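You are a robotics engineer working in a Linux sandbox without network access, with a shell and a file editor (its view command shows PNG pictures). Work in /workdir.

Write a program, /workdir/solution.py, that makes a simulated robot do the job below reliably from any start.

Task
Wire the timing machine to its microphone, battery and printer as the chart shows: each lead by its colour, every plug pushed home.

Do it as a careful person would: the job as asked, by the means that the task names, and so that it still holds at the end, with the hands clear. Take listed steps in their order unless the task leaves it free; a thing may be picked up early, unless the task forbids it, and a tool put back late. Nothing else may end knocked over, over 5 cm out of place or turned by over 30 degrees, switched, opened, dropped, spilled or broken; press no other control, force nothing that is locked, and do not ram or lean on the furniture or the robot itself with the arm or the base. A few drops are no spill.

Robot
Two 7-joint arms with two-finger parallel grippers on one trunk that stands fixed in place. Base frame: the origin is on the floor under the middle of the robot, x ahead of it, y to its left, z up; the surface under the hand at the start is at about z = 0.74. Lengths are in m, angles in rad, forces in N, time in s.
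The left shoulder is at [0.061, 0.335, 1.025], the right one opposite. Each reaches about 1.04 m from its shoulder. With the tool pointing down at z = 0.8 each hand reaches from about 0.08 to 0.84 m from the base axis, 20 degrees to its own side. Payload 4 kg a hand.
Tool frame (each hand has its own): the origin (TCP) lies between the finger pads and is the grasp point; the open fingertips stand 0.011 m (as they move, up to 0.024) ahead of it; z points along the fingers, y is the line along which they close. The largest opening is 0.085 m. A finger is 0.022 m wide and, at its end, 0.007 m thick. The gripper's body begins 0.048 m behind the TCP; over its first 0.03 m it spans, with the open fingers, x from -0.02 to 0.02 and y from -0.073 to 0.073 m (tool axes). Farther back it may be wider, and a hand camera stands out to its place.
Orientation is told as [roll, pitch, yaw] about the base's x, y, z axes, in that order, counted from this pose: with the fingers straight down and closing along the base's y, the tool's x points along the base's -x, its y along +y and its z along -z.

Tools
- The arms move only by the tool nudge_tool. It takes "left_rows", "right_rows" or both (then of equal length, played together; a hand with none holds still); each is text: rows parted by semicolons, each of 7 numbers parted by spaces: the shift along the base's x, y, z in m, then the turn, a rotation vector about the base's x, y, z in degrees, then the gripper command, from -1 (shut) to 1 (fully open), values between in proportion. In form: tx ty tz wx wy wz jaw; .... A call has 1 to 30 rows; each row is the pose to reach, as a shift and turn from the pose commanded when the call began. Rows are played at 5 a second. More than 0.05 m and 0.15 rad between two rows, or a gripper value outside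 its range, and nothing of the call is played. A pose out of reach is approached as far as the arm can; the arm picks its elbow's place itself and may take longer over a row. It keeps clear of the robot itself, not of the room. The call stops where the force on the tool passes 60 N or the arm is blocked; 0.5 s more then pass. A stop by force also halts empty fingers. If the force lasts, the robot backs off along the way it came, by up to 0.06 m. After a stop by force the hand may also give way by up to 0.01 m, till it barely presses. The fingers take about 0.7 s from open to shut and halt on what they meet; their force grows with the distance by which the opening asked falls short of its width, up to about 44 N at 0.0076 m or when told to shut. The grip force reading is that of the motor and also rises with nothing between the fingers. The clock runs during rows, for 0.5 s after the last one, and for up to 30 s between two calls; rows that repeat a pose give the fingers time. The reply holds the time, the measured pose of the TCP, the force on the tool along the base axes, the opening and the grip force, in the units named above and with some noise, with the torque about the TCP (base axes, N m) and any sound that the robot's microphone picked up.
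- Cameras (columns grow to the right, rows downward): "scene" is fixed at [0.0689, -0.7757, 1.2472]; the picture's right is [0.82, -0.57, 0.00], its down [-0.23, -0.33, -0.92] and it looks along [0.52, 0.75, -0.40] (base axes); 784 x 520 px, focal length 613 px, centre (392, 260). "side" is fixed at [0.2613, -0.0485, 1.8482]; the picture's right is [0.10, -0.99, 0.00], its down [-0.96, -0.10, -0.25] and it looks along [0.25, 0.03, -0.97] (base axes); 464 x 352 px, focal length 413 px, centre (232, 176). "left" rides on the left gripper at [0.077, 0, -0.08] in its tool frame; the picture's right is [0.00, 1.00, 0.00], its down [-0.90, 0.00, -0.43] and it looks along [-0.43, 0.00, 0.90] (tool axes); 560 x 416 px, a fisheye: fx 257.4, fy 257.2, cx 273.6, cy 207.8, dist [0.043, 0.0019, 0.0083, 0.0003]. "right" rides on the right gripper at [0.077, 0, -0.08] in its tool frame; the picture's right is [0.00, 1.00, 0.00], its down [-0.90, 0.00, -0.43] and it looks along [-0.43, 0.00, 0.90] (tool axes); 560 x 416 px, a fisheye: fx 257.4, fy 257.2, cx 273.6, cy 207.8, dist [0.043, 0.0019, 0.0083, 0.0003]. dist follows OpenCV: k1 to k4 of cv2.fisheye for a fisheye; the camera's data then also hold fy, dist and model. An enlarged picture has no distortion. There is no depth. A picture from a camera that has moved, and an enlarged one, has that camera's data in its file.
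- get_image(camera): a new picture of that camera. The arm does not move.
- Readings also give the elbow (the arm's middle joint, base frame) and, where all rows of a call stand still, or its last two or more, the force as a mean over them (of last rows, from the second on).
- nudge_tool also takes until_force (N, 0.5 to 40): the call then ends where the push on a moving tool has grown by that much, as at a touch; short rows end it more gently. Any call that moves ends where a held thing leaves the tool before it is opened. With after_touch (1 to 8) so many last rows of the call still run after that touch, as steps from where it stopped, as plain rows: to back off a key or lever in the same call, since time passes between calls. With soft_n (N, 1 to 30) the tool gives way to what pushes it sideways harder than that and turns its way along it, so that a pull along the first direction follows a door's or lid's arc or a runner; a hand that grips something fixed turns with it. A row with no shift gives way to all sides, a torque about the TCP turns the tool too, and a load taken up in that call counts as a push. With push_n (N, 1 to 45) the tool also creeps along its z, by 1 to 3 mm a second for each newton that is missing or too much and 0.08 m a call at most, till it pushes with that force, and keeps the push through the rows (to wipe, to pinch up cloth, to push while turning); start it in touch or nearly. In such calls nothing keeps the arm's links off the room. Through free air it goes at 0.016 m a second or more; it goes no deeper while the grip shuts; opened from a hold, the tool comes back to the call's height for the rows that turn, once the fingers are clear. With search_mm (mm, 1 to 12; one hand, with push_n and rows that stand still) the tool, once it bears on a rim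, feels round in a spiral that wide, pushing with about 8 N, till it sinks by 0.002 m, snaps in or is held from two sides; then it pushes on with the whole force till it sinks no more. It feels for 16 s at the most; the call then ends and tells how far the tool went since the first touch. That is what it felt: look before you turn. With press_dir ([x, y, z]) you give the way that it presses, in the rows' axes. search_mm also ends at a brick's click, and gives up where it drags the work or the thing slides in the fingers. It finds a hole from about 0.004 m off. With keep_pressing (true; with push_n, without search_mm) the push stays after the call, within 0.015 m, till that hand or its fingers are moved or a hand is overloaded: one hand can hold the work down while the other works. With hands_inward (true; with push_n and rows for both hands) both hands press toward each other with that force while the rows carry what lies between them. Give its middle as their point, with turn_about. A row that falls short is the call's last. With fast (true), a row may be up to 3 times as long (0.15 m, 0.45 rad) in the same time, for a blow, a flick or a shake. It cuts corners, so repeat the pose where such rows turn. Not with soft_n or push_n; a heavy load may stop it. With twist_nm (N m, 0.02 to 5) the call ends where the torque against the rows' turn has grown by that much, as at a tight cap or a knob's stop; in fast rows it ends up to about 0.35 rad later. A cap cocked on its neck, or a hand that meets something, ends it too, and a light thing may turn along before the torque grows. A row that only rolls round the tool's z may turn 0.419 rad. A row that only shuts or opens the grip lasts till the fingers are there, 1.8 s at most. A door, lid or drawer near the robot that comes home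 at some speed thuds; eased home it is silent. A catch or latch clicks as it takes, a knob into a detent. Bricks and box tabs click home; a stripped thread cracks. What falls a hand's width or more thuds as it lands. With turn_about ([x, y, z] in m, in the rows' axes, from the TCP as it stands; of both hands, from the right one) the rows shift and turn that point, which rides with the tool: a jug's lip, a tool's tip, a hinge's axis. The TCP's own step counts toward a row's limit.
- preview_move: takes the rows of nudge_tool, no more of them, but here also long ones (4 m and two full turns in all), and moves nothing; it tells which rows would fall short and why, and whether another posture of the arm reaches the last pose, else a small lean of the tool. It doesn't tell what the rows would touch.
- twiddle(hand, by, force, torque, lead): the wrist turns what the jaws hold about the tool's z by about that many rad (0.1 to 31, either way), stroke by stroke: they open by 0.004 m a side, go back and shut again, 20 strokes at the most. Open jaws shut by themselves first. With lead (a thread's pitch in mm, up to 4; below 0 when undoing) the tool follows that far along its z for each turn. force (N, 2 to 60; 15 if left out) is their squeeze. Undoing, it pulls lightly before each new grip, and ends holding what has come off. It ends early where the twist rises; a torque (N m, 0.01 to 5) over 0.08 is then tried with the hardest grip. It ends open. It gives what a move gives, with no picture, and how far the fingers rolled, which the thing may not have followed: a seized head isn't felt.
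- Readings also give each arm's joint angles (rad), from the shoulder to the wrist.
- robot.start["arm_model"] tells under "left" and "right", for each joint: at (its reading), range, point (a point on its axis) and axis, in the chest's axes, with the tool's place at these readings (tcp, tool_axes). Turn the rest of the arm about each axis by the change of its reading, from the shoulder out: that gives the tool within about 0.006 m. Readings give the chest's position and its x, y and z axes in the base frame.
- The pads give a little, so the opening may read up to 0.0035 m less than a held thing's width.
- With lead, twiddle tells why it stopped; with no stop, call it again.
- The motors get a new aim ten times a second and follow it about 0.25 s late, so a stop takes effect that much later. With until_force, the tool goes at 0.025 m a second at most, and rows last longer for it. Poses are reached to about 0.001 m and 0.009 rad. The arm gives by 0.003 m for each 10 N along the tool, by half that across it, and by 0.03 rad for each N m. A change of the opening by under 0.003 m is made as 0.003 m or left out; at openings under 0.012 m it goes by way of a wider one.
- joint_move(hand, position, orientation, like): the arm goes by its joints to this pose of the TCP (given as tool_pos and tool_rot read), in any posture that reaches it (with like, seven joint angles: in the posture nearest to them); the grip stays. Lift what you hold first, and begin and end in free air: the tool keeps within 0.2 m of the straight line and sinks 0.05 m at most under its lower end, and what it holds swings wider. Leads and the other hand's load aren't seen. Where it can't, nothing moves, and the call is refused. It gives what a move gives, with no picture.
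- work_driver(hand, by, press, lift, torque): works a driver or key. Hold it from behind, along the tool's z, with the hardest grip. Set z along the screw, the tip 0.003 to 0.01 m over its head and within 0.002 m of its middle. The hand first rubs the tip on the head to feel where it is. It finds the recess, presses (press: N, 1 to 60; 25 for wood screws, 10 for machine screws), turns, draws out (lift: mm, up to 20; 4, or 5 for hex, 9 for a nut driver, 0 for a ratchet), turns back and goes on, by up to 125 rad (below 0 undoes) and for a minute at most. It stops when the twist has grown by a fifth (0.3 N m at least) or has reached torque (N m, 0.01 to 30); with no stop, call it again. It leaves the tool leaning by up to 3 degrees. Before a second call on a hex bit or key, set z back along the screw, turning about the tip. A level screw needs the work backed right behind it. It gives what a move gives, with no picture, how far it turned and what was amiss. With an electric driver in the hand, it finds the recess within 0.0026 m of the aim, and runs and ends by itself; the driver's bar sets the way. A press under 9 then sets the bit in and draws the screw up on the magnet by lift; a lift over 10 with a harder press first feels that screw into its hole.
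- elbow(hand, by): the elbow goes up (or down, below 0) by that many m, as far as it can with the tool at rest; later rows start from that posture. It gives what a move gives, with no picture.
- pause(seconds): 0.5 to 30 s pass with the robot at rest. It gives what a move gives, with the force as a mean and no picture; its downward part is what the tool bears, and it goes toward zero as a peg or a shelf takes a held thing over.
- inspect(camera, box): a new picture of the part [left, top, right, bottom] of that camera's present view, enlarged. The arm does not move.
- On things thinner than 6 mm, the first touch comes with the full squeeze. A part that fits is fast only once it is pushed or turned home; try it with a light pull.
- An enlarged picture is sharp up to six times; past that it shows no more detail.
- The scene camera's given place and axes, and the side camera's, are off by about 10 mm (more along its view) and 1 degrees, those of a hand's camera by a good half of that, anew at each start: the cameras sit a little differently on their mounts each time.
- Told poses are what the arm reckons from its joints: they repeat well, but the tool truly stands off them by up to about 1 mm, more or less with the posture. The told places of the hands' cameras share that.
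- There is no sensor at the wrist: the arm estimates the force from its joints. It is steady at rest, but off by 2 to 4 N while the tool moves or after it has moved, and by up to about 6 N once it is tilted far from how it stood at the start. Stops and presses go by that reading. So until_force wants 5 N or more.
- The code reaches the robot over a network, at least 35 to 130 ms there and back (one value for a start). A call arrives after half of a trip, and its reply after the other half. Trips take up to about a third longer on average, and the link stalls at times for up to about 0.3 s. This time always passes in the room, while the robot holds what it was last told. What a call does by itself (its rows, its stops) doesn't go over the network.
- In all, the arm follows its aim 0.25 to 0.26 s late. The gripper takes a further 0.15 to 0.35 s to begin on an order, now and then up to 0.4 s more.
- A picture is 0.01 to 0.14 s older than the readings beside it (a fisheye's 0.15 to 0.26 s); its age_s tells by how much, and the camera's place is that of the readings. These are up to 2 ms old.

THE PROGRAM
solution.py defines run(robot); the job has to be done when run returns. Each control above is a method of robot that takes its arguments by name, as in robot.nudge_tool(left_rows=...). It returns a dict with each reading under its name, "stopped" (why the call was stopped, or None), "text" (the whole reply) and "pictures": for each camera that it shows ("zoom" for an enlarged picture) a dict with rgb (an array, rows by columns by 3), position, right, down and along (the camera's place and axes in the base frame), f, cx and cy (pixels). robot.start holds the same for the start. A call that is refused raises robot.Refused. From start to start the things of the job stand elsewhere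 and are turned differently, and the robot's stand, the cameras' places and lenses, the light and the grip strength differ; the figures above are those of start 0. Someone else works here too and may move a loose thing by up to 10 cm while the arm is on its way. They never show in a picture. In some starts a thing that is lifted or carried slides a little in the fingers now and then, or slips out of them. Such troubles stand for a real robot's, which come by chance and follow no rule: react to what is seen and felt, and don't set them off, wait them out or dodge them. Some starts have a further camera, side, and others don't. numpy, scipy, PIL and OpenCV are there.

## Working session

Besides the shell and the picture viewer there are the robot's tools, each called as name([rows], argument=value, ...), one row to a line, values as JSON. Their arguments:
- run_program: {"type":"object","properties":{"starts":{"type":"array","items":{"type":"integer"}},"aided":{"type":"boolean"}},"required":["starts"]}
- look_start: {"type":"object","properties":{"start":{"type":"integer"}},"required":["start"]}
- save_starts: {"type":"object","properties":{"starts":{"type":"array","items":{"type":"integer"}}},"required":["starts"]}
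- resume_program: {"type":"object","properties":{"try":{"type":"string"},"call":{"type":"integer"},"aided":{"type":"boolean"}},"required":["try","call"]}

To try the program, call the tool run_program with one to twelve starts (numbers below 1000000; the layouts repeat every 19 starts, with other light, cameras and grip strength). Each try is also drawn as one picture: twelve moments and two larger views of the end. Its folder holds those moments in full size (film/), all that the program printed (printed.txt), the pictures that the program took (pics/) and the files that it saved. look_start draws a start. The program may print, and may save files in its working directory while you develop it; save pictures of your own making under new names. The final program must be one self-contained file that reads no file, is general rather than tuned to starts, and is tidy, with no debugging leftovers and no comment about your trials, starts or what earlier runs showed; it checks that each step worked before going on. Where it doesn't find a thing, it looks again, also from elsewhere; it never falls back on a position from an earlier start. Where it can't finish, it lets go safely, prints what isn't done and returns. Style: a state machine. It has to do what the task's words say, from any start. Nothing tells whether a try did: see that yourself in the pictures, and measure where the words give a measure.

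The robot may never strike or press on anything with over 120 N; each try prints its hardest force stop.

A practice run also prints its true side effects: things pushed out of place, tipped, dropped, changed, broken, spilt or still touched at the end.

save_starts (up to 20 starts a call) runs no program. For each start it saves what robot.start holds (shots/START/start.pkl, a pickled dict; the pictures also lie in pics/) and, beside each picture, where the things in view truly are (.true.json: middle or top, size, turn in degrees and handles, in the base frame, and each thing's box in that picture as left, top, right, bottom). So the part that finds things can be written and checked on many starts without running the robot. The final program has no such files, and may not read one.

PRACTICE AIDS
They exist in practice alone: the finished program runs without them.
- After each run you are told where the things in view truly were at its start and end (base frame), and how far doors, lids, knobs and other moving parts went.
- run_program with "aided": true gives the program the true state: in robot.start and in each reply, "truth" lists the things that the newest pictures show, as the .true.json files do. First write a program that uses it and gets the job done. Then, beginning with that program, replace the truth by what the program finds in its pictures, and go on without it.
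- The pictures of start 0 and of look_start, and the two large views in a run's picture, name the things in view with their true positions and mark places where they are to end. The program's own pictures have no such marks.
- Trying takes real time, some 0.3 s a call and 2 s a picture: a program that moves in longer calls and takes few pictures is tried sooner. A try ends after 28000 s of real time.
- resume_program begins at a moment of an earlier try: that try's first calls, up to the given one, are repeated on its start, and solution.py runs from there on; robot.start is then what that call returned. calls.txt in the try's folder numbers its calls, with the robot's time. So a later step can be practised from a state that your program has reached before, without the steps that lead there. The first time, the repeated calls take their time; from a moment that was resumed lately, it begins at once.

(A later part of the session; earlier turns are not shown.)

```bash
cd /workdir && sed -n 1,330p src/f_job.py
```

```text
# ---------------------------------------------------------------- the job

CARRY_LIFT, TUG_LENGTH = 0.070, 0.08
PLATE_WIDTH = 0.072
BRACING_FORCE, BRACING_SLANT = 42, np.radians(21)
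MOST_PUSH, MOST_STRAIN, WIGGLE = 40, 0.028, 0.02
HOME_GAP = 0.0008
# Where the tip is tried in turn: millimetres to the left of the hole's middle and above it.
PECKS = [(0, 0), (0, 1.2), (0, -1.2), (1.2, 0), (-1.2, 0), (0, 2.4), (0, -2.4)]
MOST_TRIES, MOST_PRESSES, MOST_SHIFTS, MOST_STEPS = 12, 4, 3, 700


class State(Enum):
    PREPARE = auto()
    MAKE_ROOM = auto()
    SCAN = auto()
    CHOOSE = auto()
    INSPECT = auto()
    GRASP = auto()
    CARRY = auto()
    BRACE = auto()
    AIM = auto()
    ENTER = auto()
    DRAW_BACK = auto()
    DRIVE = auto()
    RELEASE = auto()
    VERIFY = auto()
    REGRIP = auto()
    PUT_DOWN = auto()
    FREE = auto()
    TUG = auto()
    CHECK = auto()
    FINISH = auto()
    DONE = auto()


class Hold:
    """How a plug sits in a hand, told as its pose away from where the grip is meant to have it."""

    def __init__(self, hand, lead, tilt):
        self.hand, self.lead, self.off = hand, lead, np.zeros(5)
        self.tcp, self.axes = lead.grip(self.off, tilt)

    @property
    def plug(self):
        """The plug's pose now."""
        turn = self.hand.axes @ self.axes.T
        x, y, z = turn @ turned(*self.off[3:])[:, 0]
        return np.array([*(self.hand.tcp + turn @ (self.off[:3] - self.tcp)), np.arctan2(y, x), np.arcsin(z)])

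    def tool_for(self, plug, roll=0.0):
        """The tool pose that brings the plug to a pose."""
        turn = turned(*plug[3:], roll) @ turned(*self.off[3:]).T
        return plug[:3] + turn @ (self.tcp - self.off[:3]), turn @ self.axes

    def is_shut_on_plug(self):
        return abs(self.hand.read("finger_gap") - self.lead.grip_width) < 0.0015

    def measure(self, view):
        """See how the plug sits. Returns whether it is there and sits well enough to be plugged in."""
        view = View(view.picture, self.tcp, self.axes, self.hand.mount)
        leeway = np.array([0.003, 0.002, 0.003, 0.003, 0.2])
        self.off, share = max((self.lead.fit(view, start, leeway, held=True)
                               for start in (self.off + [by, 0, 0, 0, 0] for by in (0.0, 0.004, -0.004))),
                              key=lambda fit: round(fit[1], 1))
        dbg('held', self.hand.read('finger_gap'), self.off[:3] * 1000, np.degrees(self.off[3:]), share, fit=(view, self.lead, self.off, True))  #DBG
        return self.is_shut_on_plug() and share > 0.55 and abs(self.off[4]) < 0.2 and abs(self.off[0]) < 0.009


class Wiring:
    """The state machine. Each state does one step, checks it, and names the next."""

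    def __init__(self, robot):
        self.bench = Bench(robot)
        self.tries = {(lead, end): 0 for lead in self.bench.leads for end in (0, 1)}
        self.presses, self.fumbles = dict(self.tries), dict(self.tries)
        self.home, self.clicked = set(), set()
        self.scans = self.shifts = 0
        self.lead = self.end = self.hand = self.stance = self.plug = self.plan = None
        self.hold = self.target = self.unloaded = self.microphone_home = None
        self.braced, self.pecks = False, []
        self.problem = None

    def run(self):
        state, steps = State.PREPARE, 0
        while state is not State.DONE:
            steps += 1
            if steps > MOST_STEPS and state is State.CHOOSE:
                self.problem, state = "too many steps", State.FINISH
            dbg('==', state.name, self.lead and self.lead.colour, self.end, self.hand and self.hand.name, tag=state.name + ' ' + (self.lead.colour if self.lead else ''))  #DBG
            state = getattr(self, state.name.lower())()

    @property
    def device(self):
        return self.bench.devices[self.lead.sockets[self.end][0]]

    @property
    def key(self):
        return self.lead, self.end

    def prepare(self):
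        """Find the devices and learn where the cameras sit."""
        bench = self.bench
        for hand in bench.hands:
            hand.park()
        if not bench.find_devices(list(bench.devices)):
            self.problem = "a device was not found"
            return State.FINISH
        for hand in sorted(bench.hands, key=lambda hand: hand.parked):
            if not (bench.calibrate(hand) or bench.find_devices([MACHINE]) and bench.calibrate(hand)):
                self.problem = f"the {hand.name} camera could not be calibrated"
                return State.FINISH
            for name in (MICROPHONE,) if hand.side > 0 else ("battery", "printer"):
                if not bench.locate(hand, bench.devices[name]):
                    self.problem = f"the {name} could not be located"
                    return State.FINISH
        self.microphone_home = bench.devices[MICROPHONE].pose
        return State.CHOOSE

    def make_room(self):
        """Lift the microphone by the ends of its plate and set it a little aside, so that the hands get to it."""
        bench, device = self.bench, self.bench.devices[MICROPHONE]
        hand = self.hand = bench.hands[0]
        self.shifts += 1
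        goal = bench.roomy_pose(device, self.microphone_home) if bench.locate(hand, device) else None
        dbg('goal', device.pose, goal)  #DBG
        if goal is None:
            return State.CHOOSE
        grips = [[(device.point(0.0, 0.102, pose) + 0.056 * heading(pose[2]) - 0.008 * axes[:, 2], axes)
                  for pose in (device.pose, goal) for axes in [tool_axes(pose[2], tilt)]]
                 for tilt in np.radians([5, 15, 25])]
        grip, there = max(grips, key=lambda poses: min(hand.slack(*poses) / 4, bench.clearance(poses[0], 0.082, device)))
        hand.travel(*raised(grip, 0.035), opening=0.082)
        if self.descend(*grip):
            unloaded = hand.force
            hand.go(opening=PLATE_WIDTH - 0.009)
            dbg('plate', hand.read('finger_gap'), hand.force)  #DBG
            if abs(hand.read("finger_gap") - PLATE_WIDTH) < 0.004:
                for _ in range(4):
                    if hand.tcp[2] < grip[0][2] + 0.003 and (unloaded - hand.force)[2] < 15:
                        hand.shift(0.005 * UP, step=0.002)
                        dbg('lifting', (hand.tcp - grip[0]) * 1000, hand.read('tool_rot'), hand.force, hand.read('finger_gap'))  #DBG
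                for height in (0.005, 0.002, -0.004):
                    hand.go(*raised(there, height), step=0.003, pace=0.03)
                    dbg('moved', (hand.tcp - there[0]) * 1000, hand.read('tool_rot'), hand.force, hand.read('moment'), hand.read('finger_gap'))  #DBG
                hand.ease(unloaded)
                device.pose = goal
            hand.go(opening=0.082)
        bench.locate(hand, device)
        return State.CHOOSE

    def unseen(self):
        """The leads with a loose plug whose place is not known."""
        bench = self.bench
        return [lead for lead in bench.leads if len(bench.loose[lead]) < len(bench.open_ends(lead))
                and any(self.tries[lead, end] < MOST_TRIES for end in bench.open_ends(lead))]

    def scan(self):
        """Look down on the table, from ever more places, until every loose plug has been seen."""
        bench = self.bench
        self.scans += 1
        fronts = np.array([device.pose[:2] for device in bench.devices.values()])
        outside = fronts[[0, -1]] + [[0.0, 0.14], [0.0, -0.14]]
        rounds = [fronts - [0.15, 0.0], np.vstack([outside - [0.13, 0.0], fronts - [0.26, 0.0]]),
                  np.vstack([fronts, outside]) - [0.03, 0.05]]
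        for places in rounds:
            places = list(places)
            while places and self.unseen():
                wanted = [bench.seat(lead, end)[1] for lead in self.unseen() for end in bench.open_ends(lead)]
                working = [hand.tcp[1] for hand in bench.hands if not hand.parked] or [0.0]
                places.sort(key=lambda p: min(abs(p[1] - y) for y in wanted) + 0.5 * abs(p[1] - working[0]))
                place = places.pop(0)
                hand = bench.hand_for(place[1])
                bench.look_down(hand, place, 0.33)
                bench.survey(hand, place, 0.19)
        return State.CHOOSE

    def choose(self):
        """Pick the next plug and its socket."""
        bench = self.bench
        if self.shifts < MOST_SHIFTS and not bench.is_handy(bench.devices[MICROPHONE], 0.006):
            return State.MAKE_ROOM
        options = []
        for lead in bench.leads:
            plugs, ends = sorted(bench.loose[lead], key=lambda plug: -plug.pose[1]), bench.open_ends(lead)
            if len(plugs) == 1:
                ends = [min(ends, key=lambda end: abs(bench.seat(lead, end)[1] - plugs[0].pose[1]))]
            for plug, end in zip(plugs, ends):
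                if self.tries[lead, end] < MOST_TRIES:
                    options.append((self.effort(lead, end, plug), lead, end, plug.pose))
        if self.unseen() and self.scans < (1 if options else 3):
            return State.SCAN
        if not options:
            hidden = [lead for lead in self.unseen() if bench.plugged[lead] or bench.loose[lead]]
            if not hidden:
                return State.CHECK
            self.lead, self.plug, self.scans = hidden[0], None, 1
            self.end = min(bench.open_ends(self.lead), key=lambda end: self.tries[self.lead, end])
            self.tries[self.key] += 3
            return State.TUG
        dbg([(round(o[0], 1), o[1].colour, o[2]) for o in options])  #DBG
        _, self.lead, self.end, self.plug = min(options, key=lambda option: option[0])
        self.tries[self.key] += 1
        self.scans = 0
        ways = self.ways(*self.key, self.plug)
        self.hand = ways[0].hand if ways else bench.hand_for(self.plug[1])
        return State.INSPECT

    def effort(self, lead, end, plug):
        """How much speaks against doing this plug next."""
        bench = self.bench
        ways = self.ways(lead, end, plug.pose)
        effort = 3.0 * self.tries[lead, end] + 10.0 * (not plug.free) + 4.0 * (not ways)
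        effort += 0.5 * bool(ways and ways[0].hand.parked) - 3.0 * len(bench.plugged[lead])
        for other in bench.loose[lead]:
            if other is not plug:
                spread = (bench.seat(lead, end)[1] - other.pose[1]) * (1 if end == 0 else -1)
                effort += 100.0 * max(0.07 - spread, 0.0)
        ends = [backed(bench.seat(lead, end), by)[:2] for end, by in ((0, 0.03), (0, 0.22), (1, 0.22), (1, 0.03))]
        t = np.linspace(0, 1, 30)[:, None]
        arc = (1 - t) ** 3 * ends[0] + 3 * t * (1 - t) ** 2 * ends[1] + 3 * t * t * (1 - t) * ends[2] + t ** 3 * ends[3]
        for other in bench.leads:
            for sighting in bench.loose[other] if other is not lead else ():
                effort += 1.5 * (np.linalg.norm(arc - middle_of(sighting.pose)[:2], axis=1).min() < 0.03)
        return effort

    def ways(self, lead, end, plug, spare=0.0):
        """The stances in which a plug can go straight from the table to its socket, the best first."""
        ways = []
        for stance in self.bench.stances(lead, end):
            grip = lead.grip(plug, stance.tilt)
            slack = stance.hand.slack(grip, raised(grip, CARRY_LIFT))
            if slack > spare and self.bench.is_open(grip, lead.opening):
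                ways.append((stance.cost - 20 * min(slack, 0.04), stance))
        return [stance for _, stance in sorted(ways, key=lambda way: way[0])]

    def inspect(self):
        """Measure the socket, then the plug from straight above, and see whether it can be taken."""
        bench, hand, lead = self.bench, self.hand, self.lead
        if self.ways(*self.key, self.plug) and not bench.locate(hand, self.device):
            return State.CHOOSE
        middle = middle_of(self.plug)
        bench.look_down(hand, middle, 0.28)
        self.plan = bench.survey(hand, middle + [0.01, 0.0, 0.0], 0.16)
        near = [plug for plug in bench.loose[lead] if np.linalg.norm(middle_of(plug.pose) - middle) < 0.03]
        if not near:
            self.forget(self.plug)
            return State.CHOOSE
        view = hand.look([middle_of(near[0].pose) + [i * 0.045, j * 0.045, 0] for i in (-1, 1) for j in (-1, 1)])
        self.plug, share = lead.fit(view, near[0].pose, np.array([0.003, 0.003, 0.0002, 0.2, 0.002]))
        free = share > 0.5 and self.plan.is_free(lead, self.plug) and self.fumbles[self.key] < 2
        dbg('overhead', self.plug, share, free, fit=(view, lead, self.plug, False))  #DBG
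        if share < 0.3:
            self.forget(near[0].pose)
            return State.CHOOSE
        near[0].pose = self.plug
        ways = self.ways(*self.key, self.plug) if free else []
        for self.stance in ways:
            grip = lead.grip(self.plug, self.stance.tilt)
            route = [grip, raised(grip, CARRY_LIFT), *bench.approach(*self.key, self.stance.tilt, self.stance.roll)]
            if self.stance.hand is hand and hand.reaches(*route):
                dbg('stance', hand.name, np.degrees([self.stance.tilt, self.stance.roll]), len(self.stance.braces))  #DBG
                return State.GRASP
        return State.CHOOSE if ways and all(way.hand is not hand for way in ways) else State.FREE

    def grasp(self):
        """Take the plug from the table by its body."""
        self.hand.travel(*self.lead.grip(self.plug, self.stance.tilt, above=0.05), opening=self.lead.opening)
        if not self.close_in(0.0):
            self.fumbles[self.key] += 1
            return State.CHOOSE
        self.forget(self.plug)
        return State.CARRY

    def close_in(self, roll):
        """Look once more from just above the plug, and close on its body. Returns whether it is well held."""
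        hand, lead, tilt = self.hand, self.lead, self.stance.tilt
        hand.go(*lead.grip(self.plug, tilt, roll, 0.025), step=0.01)
        view = self.look_at_plug(self.plug)
        plug, share = lead.fit(view, self.plug, np.array([0.002, 0.003, 0.002, 0.1, 0.1]), (0.004, 0.002, 0.0007))
        dbg('near', (plug - self.plug)[:3] @ turned(plug[3]) * 1000, np.degrees(plug - self.plug)[3:], share, fit=(view, lead, plug, False))  #DBG
        plug[2] = max(plug[2], TABLE + lead.thickness / 2)
        if share < 0.55 or not self.descend(*lead.grip(plug, tilt, roll), turned(plug[3], 0.0, roll)[:, 2]):
            return False
        self.unloaded = hand.force
        hand.go(opening=0.0)
        self.hold = Hold(hand, lead, tilt)
        if self.hold.measure(self.look_at_plug(self.hold.plug)):
            return True
        hand.go(opening=lead.opening + 0.004)
        return False

    def look_at_plug(self, plug, *more):
        corners = [(s, t, z) for s in (-0.042, 0.012) for t in (-0.016, 0.016) for z in (-0.006, 0.006)]
        return self.hand.look([*placed(np.array(corners), plug), *more])

    def descend(self, tcp, axes, up=UP):
        """Lower the open fingers to a pose. Returns whether they got there without meeting anything."""
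        hand = self.hand
        hand.go(tcp + (hand.tcp - tcp) @ up * up, axes)
        hand.go(tcp + 0.006 * up, axes, step=0.004, until_force=9)
        if (hand.tcp - tcp) @ up < 0.008:
            hand.go(tcp, axes, step=0.0015, until_force=7)
        dbg('descend', (hand.tcp - tcp) * 1000, hand.force)  #DBG
        return (hand.tcp - tcp) @ up < 0.0015

    def forget(self, plug):
        """Drop the sighting of a plug."""
        self.bench.loose[self.lead] = [old for old in self.bench.loose[self.lead] if not overlap(old.pose, plug)]

    def convey(self, tcp, axes):
        """Carry a load level to a pose, drawing back first if a device is in the way. Returns whether it is there."""
        hand = self.hand
        start = hand.tcp
        for back in (0.0, 0.02, 0.04, 0.07, 0.10):
            x = min(start[0], tcp[0]) - back
            corners = [start, np.array([x, *start[1:]]), np.array([x, *tcp[1:]]), tcp] if back else [start, tcp]
            path = [a + share * (b - a) for a, b in zip(corners, corners[1:]) for share in np.linspace(0, 1, 8)]
            room = [min(self.bench.clearance((point, turn), 0.06) for turn in (hand.axes, axes)) for point in path]
            if min(room) > min(0.025, room[0] - 0.002, room[-1] - 0.002):
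                break
        return all(hand.feel(corner, axes if corner[1] == tcp[1] else hand.axes) for corner in corners[1:])

    def sighting_pose(self):
        """The tool pose with the plug before its socket, so placed that the camera sees past it."""
        seat, stance = self.bench.seat(*self.key), self.stance
        before = backed(seat, self.lead.tip_length + SIGHTING_GAP)
        aside = -0.36 * (self.hold.off[1] - self.hand.mount[0])
```

```bash
cd /workdir && sed -n 331,640p src/f_job.py; cat src/x_run.py src/x_rec.py; cat odd.sh
```

```text
        before[:3] += turned(seat[3], 0.0, stance.roll) @ [0.0, aside, 0.006 - 0.021 * stance.tilt]
        return self.hold.tool_for(before, stance.roll)

    def carry(self):
        """Lift the plug and bring it in front of its socket."""
        hand, (tcp, axes) = self.hand, self.sighting_pose()
        over = tcp + (CARRY_LIFT + 0.01 - SOCKET_HEIGHT) * UP
        there = (hand.feel(np.array([*hand.tcp[:2], over[2]])) and self.hold.is_shut_on_plug()
                 and self.convey(over, axes) and hand.feel(tcp, axes))
        dbg('carried', there, hand.read('finger_gap'), (hand.tcp - tcp) * 1000, hand.force)  #DBG
        if not self.hold.is_shut_on_plug():
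            hand.go(opening=self.lead.opening)
            return State.CHOOSE
        return State.BRACE if there and hand.is_at(tcp, axes, 0.004) else State.PUT_DOWN

    def brace(self):
        """Hold the device down with the other hand, if that can get there."""
        helper, failed = self.bench.other(self.hand), set()
        self.braced = False
        for place, axes in self.stance.braces:
            tcp = touching(self.device, place, axes)
            if place not in failed and helper.reaches((above(tcp), axes), (tcp, axes)):
                self.braced = self.hold_down(helper, tcp, axes)
                dbg('brace', self.braced, np.array(place), axes[:, 2], axes[:, 0])  #DBG
                if self.braced:
                    break
                helper.park()
                failed.add(place)
        dbg('braced' if self.braced else 'NOT BRACED')  #DBG
        return State.DRIVE if self.end in self.bench.plugged[self.lead] else State.AIM

    def hold_down(self, helper, tcp, axes):
        """Set the shut fingertips on the device's top, press, and draw against the push to come."""
        helper.go(above(tcp), axes, opening=0.0, step=0.03)
        if not (helper.is_at(above(tcp), axes, 0.006) and helper.feel(tcp + 0.007 * UP, axes, limit=9)):
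            return False
        helper.go(tcp - 0.008 * UP, axes, step=0.002, until_force=8)
        dbg('touch', (helper.tcp - tcp) * 1000)  #DBG
        slant = -np.cos(BRACING_SLANT) * UP - np.sin(BRACING_SLANT) * heading(self.device.pose[2])
        return abs(helper.tcp[2] - tcp[2]) < 0.005 and helper.press(slant, BRACING_FORCE)

    def aim(self):
        """See plug and socket in one picture."""
        self.target = self.bench.seat(*self.key)
        view = self.look_at_plug(self.hold.plug, *placed(0.012 * np.vstack([np.eye(3), -np.eye(3)]), self.target))
        socket = self.device.socket_in(view, self.lead.sockets[self.end][1])
        dbg('socket', None if socket is None else (socket - self.target[:3]) * 1000, self.device.score)  #DBG
        if not self.hold.measure(view) or socket is None and self.tries[self.key] < 3:
            return State.PUT_DOWN
        self.target[:3] = self.target[:3] if socket is None else socket
        self.pecks = list(PECKS)
        return State.ENTER

    def depth(self):
        """How far the tip is past the device's front."""
        return (self.hold.plug - self.target)[:3] @ heading(self.target[3]) + self.lead.tip_length

    def enter(self):
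        """Bring the tip into the hole, trying round about if it meets the rim."""
        if not self.pecks:
            return State.PUT_DOWN
        hand, frame, peck = self.hand, turned(self.target[3]), self.pecks.pop(0)

        def at(depth):
            shoulder = frame @ [depth - self.lead.tip_length, *np.divide(peck, 1000)]
            return self.hold.tool_for(self.target + [*shoulder, 0.0, 0.0], self.stance.roll)

        for gap in (0.006, 0.003) if any(peck) else (0.013, 0.007, 0.003):
            hand.go(*at(-gap), step=0.004)
        self.unloaded, hand.snapped = hand.force, False
        dbg('  before', (self.hold.plug - self.target)[:3] @ frame * 1000 + [self.lead.tip_length * 1000, 0, 0], np.degrees(self.hold.plug - self.target)[3:])  #DBG
        hand.go(*at(max(0.0075, 0.4 * self.lead.tip_length)), step=0.0012, rest=3, until_force=12 if self.braced else 8)
        dbg('entry', peck, (self.hold.plug - self.target)[:3] @ frame * 1000 + [self.lead.tip_length * 1000, 0, 0], (self.unloaded - hand.force) @ frame, bool(hand.readings['stopped']))  #DBG
        return State.DRIVE if self.depth() > 0.0012 else State.DRAW_BACK

    def draw_back(self):
        """Take a tip that did not go in off the device's front."""
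        self.hand.ease(self.unloaded)
        self.hand.shift(-(self.depth() + 0.010) * heading(self.target[3]), step=0.003)
        self.bench.note_plugged(*self.key, False)
        return State.ENTER

    def drive(self):
        """Push the plug on in short steps, straight and without side load, until it has snapped in and bears on its seat."""
        hand, lead, frame = self.hand, self.lead, turned(self.target[3])
        start, ahead, straight = hand.tcp, frame[:, 0], self.hold.tool_for(self.target, self.stance.roll)[1]
        enough, stalls, stiff = MOST_PUSH, 0, False
        sent = 2 * GIVE * (self.unloaded - hand.force) @ ahead
        for step in range(26):
            push = (self.unloaded - hand.force) @ ahead
            aside = GIVE * (hand.force - self.unloaded) - (hand.tcp - start)
            dbg('  drive', (self.hold.plug - self.target)[:3] @ turned(self.target[3]) * 1000, (self.unloaded - hand.force) @ turned(self.target[3]), Rotation.from_matrix(hand.axes @ straight.T).as_rotvec() @ frame * 1000, hand.snapped, bool(hand.readings['stopped']))  #DBG
            if hand.snapped:
                enough = min(enough, max(push, 14) + 7)
            else:
                stiff |= push > 20
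            strained = push > enough or sent - (hand.tcp - start) @ ahead > MOST_STRAIN
            stalls = stalls + 1 if strained else 0
            if stalls > (4 if stiff else 1) or self.depth() > lead.tip_length + 0.004:
                break
            advance = 0.0 if strained else 0.004
            sent += advance
            wiggle = Rotation.from_rotvec(WIGGLE * stiff * frame @ np.roll(heading(step * np.pi / 2), 1)).as_matrix()
            if hand.go(hand.tcp + aside + (advance - aside @ ahead) * ahead, wiggle @ straight, step=0.002, rest=3)["stopped"]:
                break
        if hand.snapped:
            self.clicked.add(self.key)
        return State.RELEASE if hand.snapped or self.depth() > 0.5 * lead.tip_length else State.DRAW_BACK

    def release(self):
        """Take the load off, let go of plug and device, and draw away."""
        hand = self.hand
        ahead, _, up = turned(self.target[3], 0.0, self.stance.roll).T
        hand.ease(self.unloaded - 3 * ahead)
        dbg('unloaded', (self.unloaded - hand.force) @ turned(self.target[3]))  #DBG
        hand.go(opening=self.lead.opening + 0.002)
        self.bench.take(hand).shift(0.03 * up - 0.006 * ahead, step=0.01, rest=0)
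        hand.shift(0.03 * UP - 0.02 * ahead, rest=0)
        self.bench.note_plugged(*self.key, True)
        return State.VERIFY

    def verify(self):
        """Look at how the plug sits in its socket."""
        hand = self.bench.hand_for(self.device.pose[1])
        if not self.bench.locate(hand, self.device):
            return State.CHOOSE
        return State.REGRIP if self.needs_press(hand) else State.CHOOSE

    def needs_press(self, hand):
        """Note whether the plug is home, part way in or gone. Returns whether it is to be pressed again."""
        key, seat = self.key, self.bench.seat(*self.key)
        self.plug = self.bench.examine(hand, *key)
        self.home.discard(key)
        if self.plug is None:
            self.bench.note_plugged(*key, False)
            self.clicked.discard(key)
        elif key in self.clicked or self.presses[key]:
            if (seat - self.plug)[:3] @ heading(seat[3]) < HOME_GAP * (2 if self.presses[key] else 1):
                self.home.add(key)
        return self.plug is not None and key not in self.home and self.presses[key] < MOST_PRESSES

    def regrip(self):
        """Take a plug that is part way in by its body again, and set it straight."""
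        bench, lead = self.bench, self.lead
        stances = bench.stances(*self.key)
        self.presses[self.key] += 1
        if not stances:
            return State.CHOOSE
        self.stance = stances[(self.presses[self.key] - 1) % len(stances)]
        hand = self.hand = bench.take(self.stance.hand)
        self.target, tilt, roll = bench.seat(*self.key), self.stance.tilt, self.stance.roll
        tcp, axes = lead.grip(self.plug, tilt, roll, 0.04)
        hand.travel(tcp - 0.02 * heading(self.target[3]), axes, opening=lead.opening)
        if not self.close_in(roll):
            hand.go(tcp - 0.02 * heading(self.target[3]), step=0.01)
            return State.VERIFY
        hand.snapped, self.pecks = False, []
        plug = self.hold.plug
        gap = self.lead.tip_length - self.depth()
        self.target[:3] = plug[:3] + gap * turned(*plug[3:])[:, 0]
        hand.go(*self.hold.tool_for(backed(self.target, gap), roll))
        return State.BRACE

    def put_down(self):
        """Lay the held plug on the table, to take it afresh."""
        hand, lead = self.bench.take(self.hand), self.lead
        plug = backed(self.hold.plug * [1, 1, 1, 1, 0], 0.02)
        while not self.bench.is_open(lead.grip(np.array([*plug[:2], TABLE, *plug[3:]]), self.stance.tilt), 0.1):
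            plug = backed(plug, 0.01)
        hand.feel(*lead.grip(plug, self.stance.tilt))
        plug = np.array([*self.hold.plug[:2], TABLE + lead.thickness / 2, plug[3], 0.0])
        hand.go(*lead.grip(plug, self.stance.tilt, above=0.001), step=0.005, until_force=7)
        hand.go(opening=lead.opening)
        self.bench.loose[lead].append(Sighting(plug, 1.0, True))
        return State.CHOOSE

    def free(self):
        """Move a plug that is hemmed in or out of reach to a clear place, by its body or by its cable."""
        lead, plug = self.lead, self.plug
        holds = [(point, yaw, CABLE_OPENING) for point, yaw in self.plan.holds_on(lead, plug)[:20]
                 if np.linalg.norm(point - plug[:3]) < 0.10]
        if self.plan.is_free(lead, plug) and self.fumbles[self.key] < 2:
            holds.insert(0, (middle_of(plug), plug[3], lead.opening))
        self.fumbles[self.key] = 0
        goal = self.clear_place()
        dbg('free', plug, goal, len(holds))  #DBG
        for point, yaw, opening in holds:
            if self.relay(point, yaw, opening, 0.045 if self.plan.is_covered(lead, plug) else 0.005, goal):
                return State.CHOOSE
        return State.TUG

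    def tug(self):
        """Follow the cable from either end to where it can be taken, and draw a hidden or trapped plug out by it."""
        bench, lead = self.bench, self.lead
        trapped = [] if self.plug is None else [self.plug]
        others = [bench.seat(lead, end) for end in bench.plugged[lead]]
        others += [plug.pose for plug in bench.loose[lead] if not any(overlap(plug.pose, own) for own in trapped)]
        middle = np.mean(2 * trapped + others, 0)[:3] - [0.15, 0.0, 0.0]
        self.hand = bench.hand_for(middle[1])
        bench.look_down(self.hand, middle - [0.03, 0.0, 0.0], 0.33)
        plan = bench.survey(self.hand, middle, 0.22)
        holds = [hold for plug in trapped for hold in plan.holds_on(lead, plug)]
        holds += [(point, yaw + np.pi) for plug in others for point, yaw in plan.holds_on(lead, plug, 0.14)[::-1]]
        dbg('tug', len(holds))  #DBG
        for point, yaw in holds[1::3]:
            if self.relay(point, yaw, CABLE_OPENING, TUG_LENGTH):
                break
        return State.CHOOSE

    def clear_place(self):
        """The best pose nearby to lay the plug at: with room round it, in easy reach and towards its socket."""
        plan, lead, plug = self.plan, self.lead, self.plug
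        moving = plan.colours[lead.colour] & (np.linalg.norm(plan.points - middle_of(plug), axis=-1) < 0.09)
        moving |= cv2.dilate(plan.behind([placed(lead.tip, plug)]).astype(np.uint8), np.ones((7, 7))) > 0
        room = cv2.distanceTransform((plan.table & plan.seen & ~(plan.leads & ~moving)).astype(np.uint8), cv2.DIST_L2, 5)
        yaw = plug[3] + np.clip(np.clip(plug[3], -0.3, 0.3) - plug[3], -1.4, 1.4)
        spots = plan.points[::8, ::8].reshape(-1, 3)
        clear = np.min([plan.at(room, spots + s * heading(yaw)) * plan.CELL + spare
                        for s, spare in ((lead.tip_length, 0.012), (0.0, 0.0), (-0.014, 0.0), (-0.028, 0.0),
                                         (-0.045, 0.012))], 0)
        seat = backed(self.bench.seat(*self.key), 0.08)
        moved = np.linalg.norm(spots - plug[:3], axis=1)
        costs = moved + 0.6 * np.linalg.norm(spots - seat[:3], axis=1) - 10 * np.minimum(clear, 0.032) + (moved < 0.015)
        goals = [np.array([*spots[i, :2], TABLE + lead.thickness / 2, yaw, 0.0]) for i in np.argsort(costs)[:250]]
        return next((goal for goal in goals if self.ways(*self.key, goal, 0.015)), goals[0])

    def relay_route(self, point, yaw, opening, draw, goal):
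        """A hand and its poses for taking hold at a point, drawing back, crossing over to a goal and laying down."""
        bench = self.bench
        for hand, flip, tilt in product((self.hand, bench.other(self.hand)), (0.0, np.pi), np.radians([0, 20, -12])):
            axes = tool_axes(yaw + flip, tilt)
            tcp = np.array([*(point - 0.024 * axes[:, 2])[:2], TABLE + fingertip_reach(tilt)[1] + 0.0008])
            poses = [(tcp, axes), (tcp - draw * heading(yaw) + 0.008 * UP, axes)]
            if goal is not None:
                turn = turned(goal[3] - self.plug[3])
                there = np.array([*(goal[:3] + turn @ (tcp - self.plug[:3]))[:2], tcp[2]]), turn @ axes
                poses += [raised(there, 0.06), there]
            if hand.slack(*poses) > 0 and all(bench.is_open(pose, opening) for pose in poses):
                bench.take(hand).rise()
                if hand.reaches(*poses):
                    dbg('free by', hand.name, point, yaw, flip, opening, tilt)  #DBG
                    self.hand = hand
                    return poses
        return []

    def relay(self, point, yaw, opening, draw, goal=None):
        """Take the lead at a point and move its plug: back along the cable, then to a goal. Returns whether it was tried."""
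        poses = self.relay_route(point, yaw, opening, draw, goal)
        if not poses:
            return False
        hand, (grip, drawn, *onward) = self.hand, poses
        hand.travel(*raised(grip, 0.045), opening=opening)
        if not self.descend(*grip):
            self.fumbles[self.key] += 1
            return True
        hand.go(opening=0.0)
        dbg('relay gap', hand.read('finger_gap'))  #DBG
        moved = hand.feel(*drawn)
        if moved and onward:
            moved = hand.feel(np.array([*hand.tcp[:2], onward[0][0][2]])) and self.convey(*onward[0])
        hand.go(np.array([*hand.tcp[:2], grip[0][2] + 0.001]), step=0.005, until_force=7)
        hand.go(opening=opening + 0.002)
        if self.plug is not None:
            self.forget(self.plug)
            if moved:
                self.bench.loose[self.lead].append(Sighting(goal if onward else backed(self.plug, draw), 1.0, True))
        return True

    def check(self):
        """Look at every socket once more; a plug that is no longer home is done again."""
        bench = self.bench
        count = len(self.home)
        for name, device in bench.devices.items():
            hand = bench.hand_for(device.pose[1])
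            ends = [(lead, end) for lead in bench.leads for end in bench.plugged[lead] if lead.sockets[end][0] == name]
            if ends and bench.locate(hand, device):
                for self.lead, self.end in ends:
                    if self.needs_press(hand):
                        return State.REGRIP
        self.scans = 0
        return State.CHOOSE if len(self.home) < count else State.FINISH

    def finish(self):
        """Take the hands clear and report what is not done."""
        for hand in self.bench.hands:
            hand.park()
        if self.problem:
            print(f"Stopped: {self.problem}.")
        left = [f"{lead.colour} lead at {' '.join(lead.sockets[end])}"
                for lead, end in self.tries if (lead, end) not in self.home]
        print("Not done: " + "; ".join(left) + "." if left else "All ten plugs are home.")
        return State.DONE


import traceback as _tb
_R = None; _OUT = []; _FITS = []
def dbg(*a, tag=None, plan=None, fit=None):
    if tag is not None: _R.tag = tag
    f = lambda x: ('%.4f' % x if isinstance(x, (float, np.floating)) else np.array2string(x, precision=3, suppress_small=True, max_line_width=300) if isinstance(x, np.ndarray) else str(x))
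    _OUT.append('%d ' % (len(_R.log) - 1) + ' '.join(f(x) for x in a))
    if fit is not None: v, l, p, h = fit; _FITS.append(('fit', len(_R.log) - 1, a[0], v.picture['f'], v.tcp, v.axes, v.eye, v.frame, l.colour, p, h))
    if plan is not None:
        im = np.zeros_like(plan.rgb); im[plan.seen] = (50, 40, 30); im[plan.seen & plan.table] = (120, 90, 60); im[plan.mat] = (90, 110, 130)
        for c, m in plan.colours.items(): im[m] = {'yellow': (255, 255, 0), 'blue': (0, 0, 255), 'red': (255, 0, 0), 'white': (255, 255, 255), 'green': (0, 255, 0)}[c]
        _FITS.append(('plan', len(_R.log) - 1, cv2.imencode('.png', im)[1], plan.origin, plan.plugs, plan.view.eye))
def run(robot):
    global _R
    _R = robot = _Rec(robot); del _OUT[:], _FITS[:]
    w = Wiring(robot)
    try:
        w.run()
    except Exception:
        _OUT.append(_tb.format_exc()); print(_tb.format_exc()[-600:])
    finally:
        b = w.bench; robot.save()
        open('dbg.txt', 'w').write('\n'.join(_OUT) + '\n')
        _pickle.dump(dict(mount={h.name: h.mount for h in b.hands}, lift={h.name: h.lift for h in b.hands}, tint={h.name: h.mat_tint for h in b.hands}, dev={n: d.pose for n, d in b.devices.items()}, fits=_FITS), open('notes.pkl', 'wb'))


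import pickle as _pickle, time as _time
_CAP = 1100
class _Rec:
    def __init__(s, robot):
        s._r = robot; s.start = robot.start; s.Refused = robot.Refused; s.log = [('start', {}, robot.start, '')]; s.tag = ''
    def __getattr__(s, name):
        f = getattr(s._r, name)
        def g(**kw):
            if len(s.log) > _CAP: raise RuntimeError('call cap')
            r = f(**kw)
            s.log.append((name, kw, {k: v for k, v in r.items() if k != 'text' or name != 'nudge_tool'}, s.tag)); return r
        return g
    def save(s):
        out = []
        for n, kw, r, tag in s.log:
            r = dict(r)
            if 'pictures' in r:
                r['pictures'] = {c: dict(p, rgb=cv2.imencode('.jpg', p['rgb'], [cv2.IMWRITE_JPEG_QUALITY, 98, cv2.IMWRITE_JPEG_SAMPLING_FACTOR, cv2.IMWRITE_JPEG_SAMPLING_FACTOR_444])[1]) for c, p in r['pictures'].items()}
            out.append((n, kw, r, tag))
        _pickle.dump(out, open('log.pkl', 'wb'))
#!/bin/bash
# the unusual lines of runs
for r in "$@"; do echo "# $r"; grep -E "== (FREE|TUG|PUT_DOWN|REGRIP|DRAW_BACK|MAKE_ROOM|SCAN)|NOT |FELT|BLOCKED|False$|brace False|carried False|socket None|Error|skip|unseen|relay gap|free by" $r/dbg.txt | grep -v "drive\|entry\|survey" | cut -c1-110 | sed 's/  */ /g' | tr '\n' ';' | fold -w 2000; echo; done
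```

```bash
cd /workdir && ./odd.sh runs/020_start31 runs/020_start30 runs/020_start27; for s in 40 23 24 25 27 30 31 32 35 28 36; do echo $s $(wc -l < runs/020_start$s/calls.txt) $(tail -1 runs/020_start$s/calls.txt | cut -c1-60); done
```

```text
# runs/020_start31
68 == SCAN None None None;138 overhead [ 0.467 0.287 0.746 -0.307 0. ] 0.9926 False;138 == FREE yellow 1 left;139 free by left [0.416 0.303 0.745] -0.3065 0.0000 0.0140 0.0000;145 relay gap 0.003;316 == REGRIP green 1 left;473 overhead [ 0.438 0.061 0.746 -1.371 0.001] 0.9542 False;473 == FREE blue 1 right;474 free by right [0.428 0.114 0.745] -1.3715 0.0000 0.0140 0.0000;480 relay gap 0.002;544 == SCAN red 0 right;645 == SCAN white 1 left;698 overhead [0.435 0.009 0.745 0.997 0. ] 0.8815 False;698 == FREE white 0 right;699 free by right [ 0.406 -0.036 0.745] 1.0230 0.0000 0.0140 0.0000;705 relay gap 0.003;710 == SCAN white 0 right;808 == SCAN white 0 right;854 == SCAN white 0 right;902 == SCAN white 0 right;950 == TUG red 0 right;953 free by right [0.476 0.124 0.745] 0.6734 0.0000 0.0140 0.0000;958 == SCAN red 0 right;966 overhead [ 0.562 0.166 0.745 0.69 -0. ] 0.8810 False;966 == FREE red 0 left;966 == TUG red 0 left;969 free by left [0.476 0.113 0.745] 0.6376 0.0000 0.0140 0.0000;975 relay gap 0.002;986 overhead [ 0.477 0.138 0.746 1.026 -0. ] 0.9918 False;986 == FREE red 0 right;987 free by right [0.446 0.094 0.745] 0.7294 0.0000 0.0140 0.0000;993 relay gap 0.002;
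# runs/020_start30
25 skip (0.22, -25, 22, -20);66 == MAKE_ROOM None None None;84 == SCAN None None left;427 == SCAN white 0 right;538 overhead [ 0.488 -0.15 0.745 -1.141 0. ] 1.0000 False;538 == FREE green 0 left;538 == TUG green 0 left;543 free by right [ 0.422 -0.077 0.745] 0.3998 0.0000 0.0140 0.0000;549 relay gap 0.004;610 == SCAN red 0 left;647 overhead [ 0.549 0.102 0.745 -0.972 0. ] 1.0000 False;647 == FREE red 0 left;647 == TUG red 0 left;650 free by left [0.477 0.175 0.745] -0.2829 0.0000 0.0140 0.0000;659 overhead [ 0.55 0.11 0.745 -0.942 -0. ] 1.0000 False;659 == FREE red 0 left;660 free by left [0.479 0.172 0.745] -0.2462 0.0000 0.0140 0.0000;666 relay gap 0.003;668 FELT left [0.477 0.173 0.812] [0.474 0.173 0.825] [ 4.6 -2.1 -3.8];669 FELT left [0.476 0.173 0.815] [0.474 0.173 0.825] [ 3.6 -1.4 -3.1];671 == SCAN red 0 left;677 overhead [ 0.549 0.117 0.746 -0.798 -0. ] 0.9274 False;677 == FREE red 0 left;678 free by left [0.472 0.175 0.745] -0.3376 0.0000 0.0140 0.0000;687 == FREE red 0 left;688 free by left [0.469 0.175 0.745] -0.2599 0.0000 0.0140 0.0000;694 relay gap 0.004;696 FELT left [0.468 0.176 0.805] [0.466 0.176 0.825] [ 3.2 -2.9 -1.4];697 FELT left [0.469 0.176 0.81 ] [0.466 0.176 0.825] [ 4.5 -3. -2.7];699 == SCAN red 0 left;705 overhead [ 0.546 0.136 0.746 -0.53 -0. ] 0.9365 False;705 == FREE red 0 left;706 free by left [0.465 0.177 0.745] -0.3130 0.0000 0.0140 0.0000;712 relay gap 0.003;714 FELT left [0.466 0.178 0.796] [0.463 0.178 0.825] [ 4.7 -2.6 -1.2];715 FELT left [0.468 0.178 0.802] [0.463 0.178 0.825] [ 3.4 -1.6 -1.9];717 == SCAN red 0 left;723 overhead [ 0.545 0.15 0.746 -0.361 -0. ] 0.4922 False;723 == FREE red 0 left;724 free by left [0.464 0.177 0.745] -0.1171 0.0000 0.0140 0.0000;730 relay gap 0.003;731 FELT left [0.462 0.177 0.767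] [0.419 0.183 0.773] [ 3.6 -3.3 0.6];732 FELT left [0.46 0.178 0.768] [0.419 0.183 0.773] [ 4.3 -3.2 1.6];734 == SCAN red 0 left;750 overhead [ 0.544 0.165 0.746 -0.193 0. ] 0.4574 False;750 == FREE red 0 left;750 == 
TUG red 0 left;753 free by left [0.439 0.165 0.745] 0.9963 0.0000 0.0140 0.0000;759 relay gap 0.002;
# runs/020_start27
68 == SCAN None None None;194 overhead [ 0.443 0.071 0.746 -0.007 0. ] 1.0000 False;194 == FREE blue 0 right;195 free by right [0.389 0.072 0.745] -0.0070 0.0000 0.0140 0.0000;201 relay gap 0.003;442 == DRAW_BACK white 1 left;655 == REGRIP red 1 left;
40 673 673 1067.4 s joint_move
23 672 672 1121.9 s joint_move
24 621 621 1002.4 s joint_move
25 668 668 1119.8 s joint_move
27 727 727 1119.0 s joint_move
30 857 857 1334.5 s joint_move
31 1072 1072 1694.5 s joint_move
32 667 667 1062.1 s joint_move
35 652 652 1031.5 s joint_move
28 700 700 1140.1 s joint_move
36 684 684 1072.2 s joint_move
```

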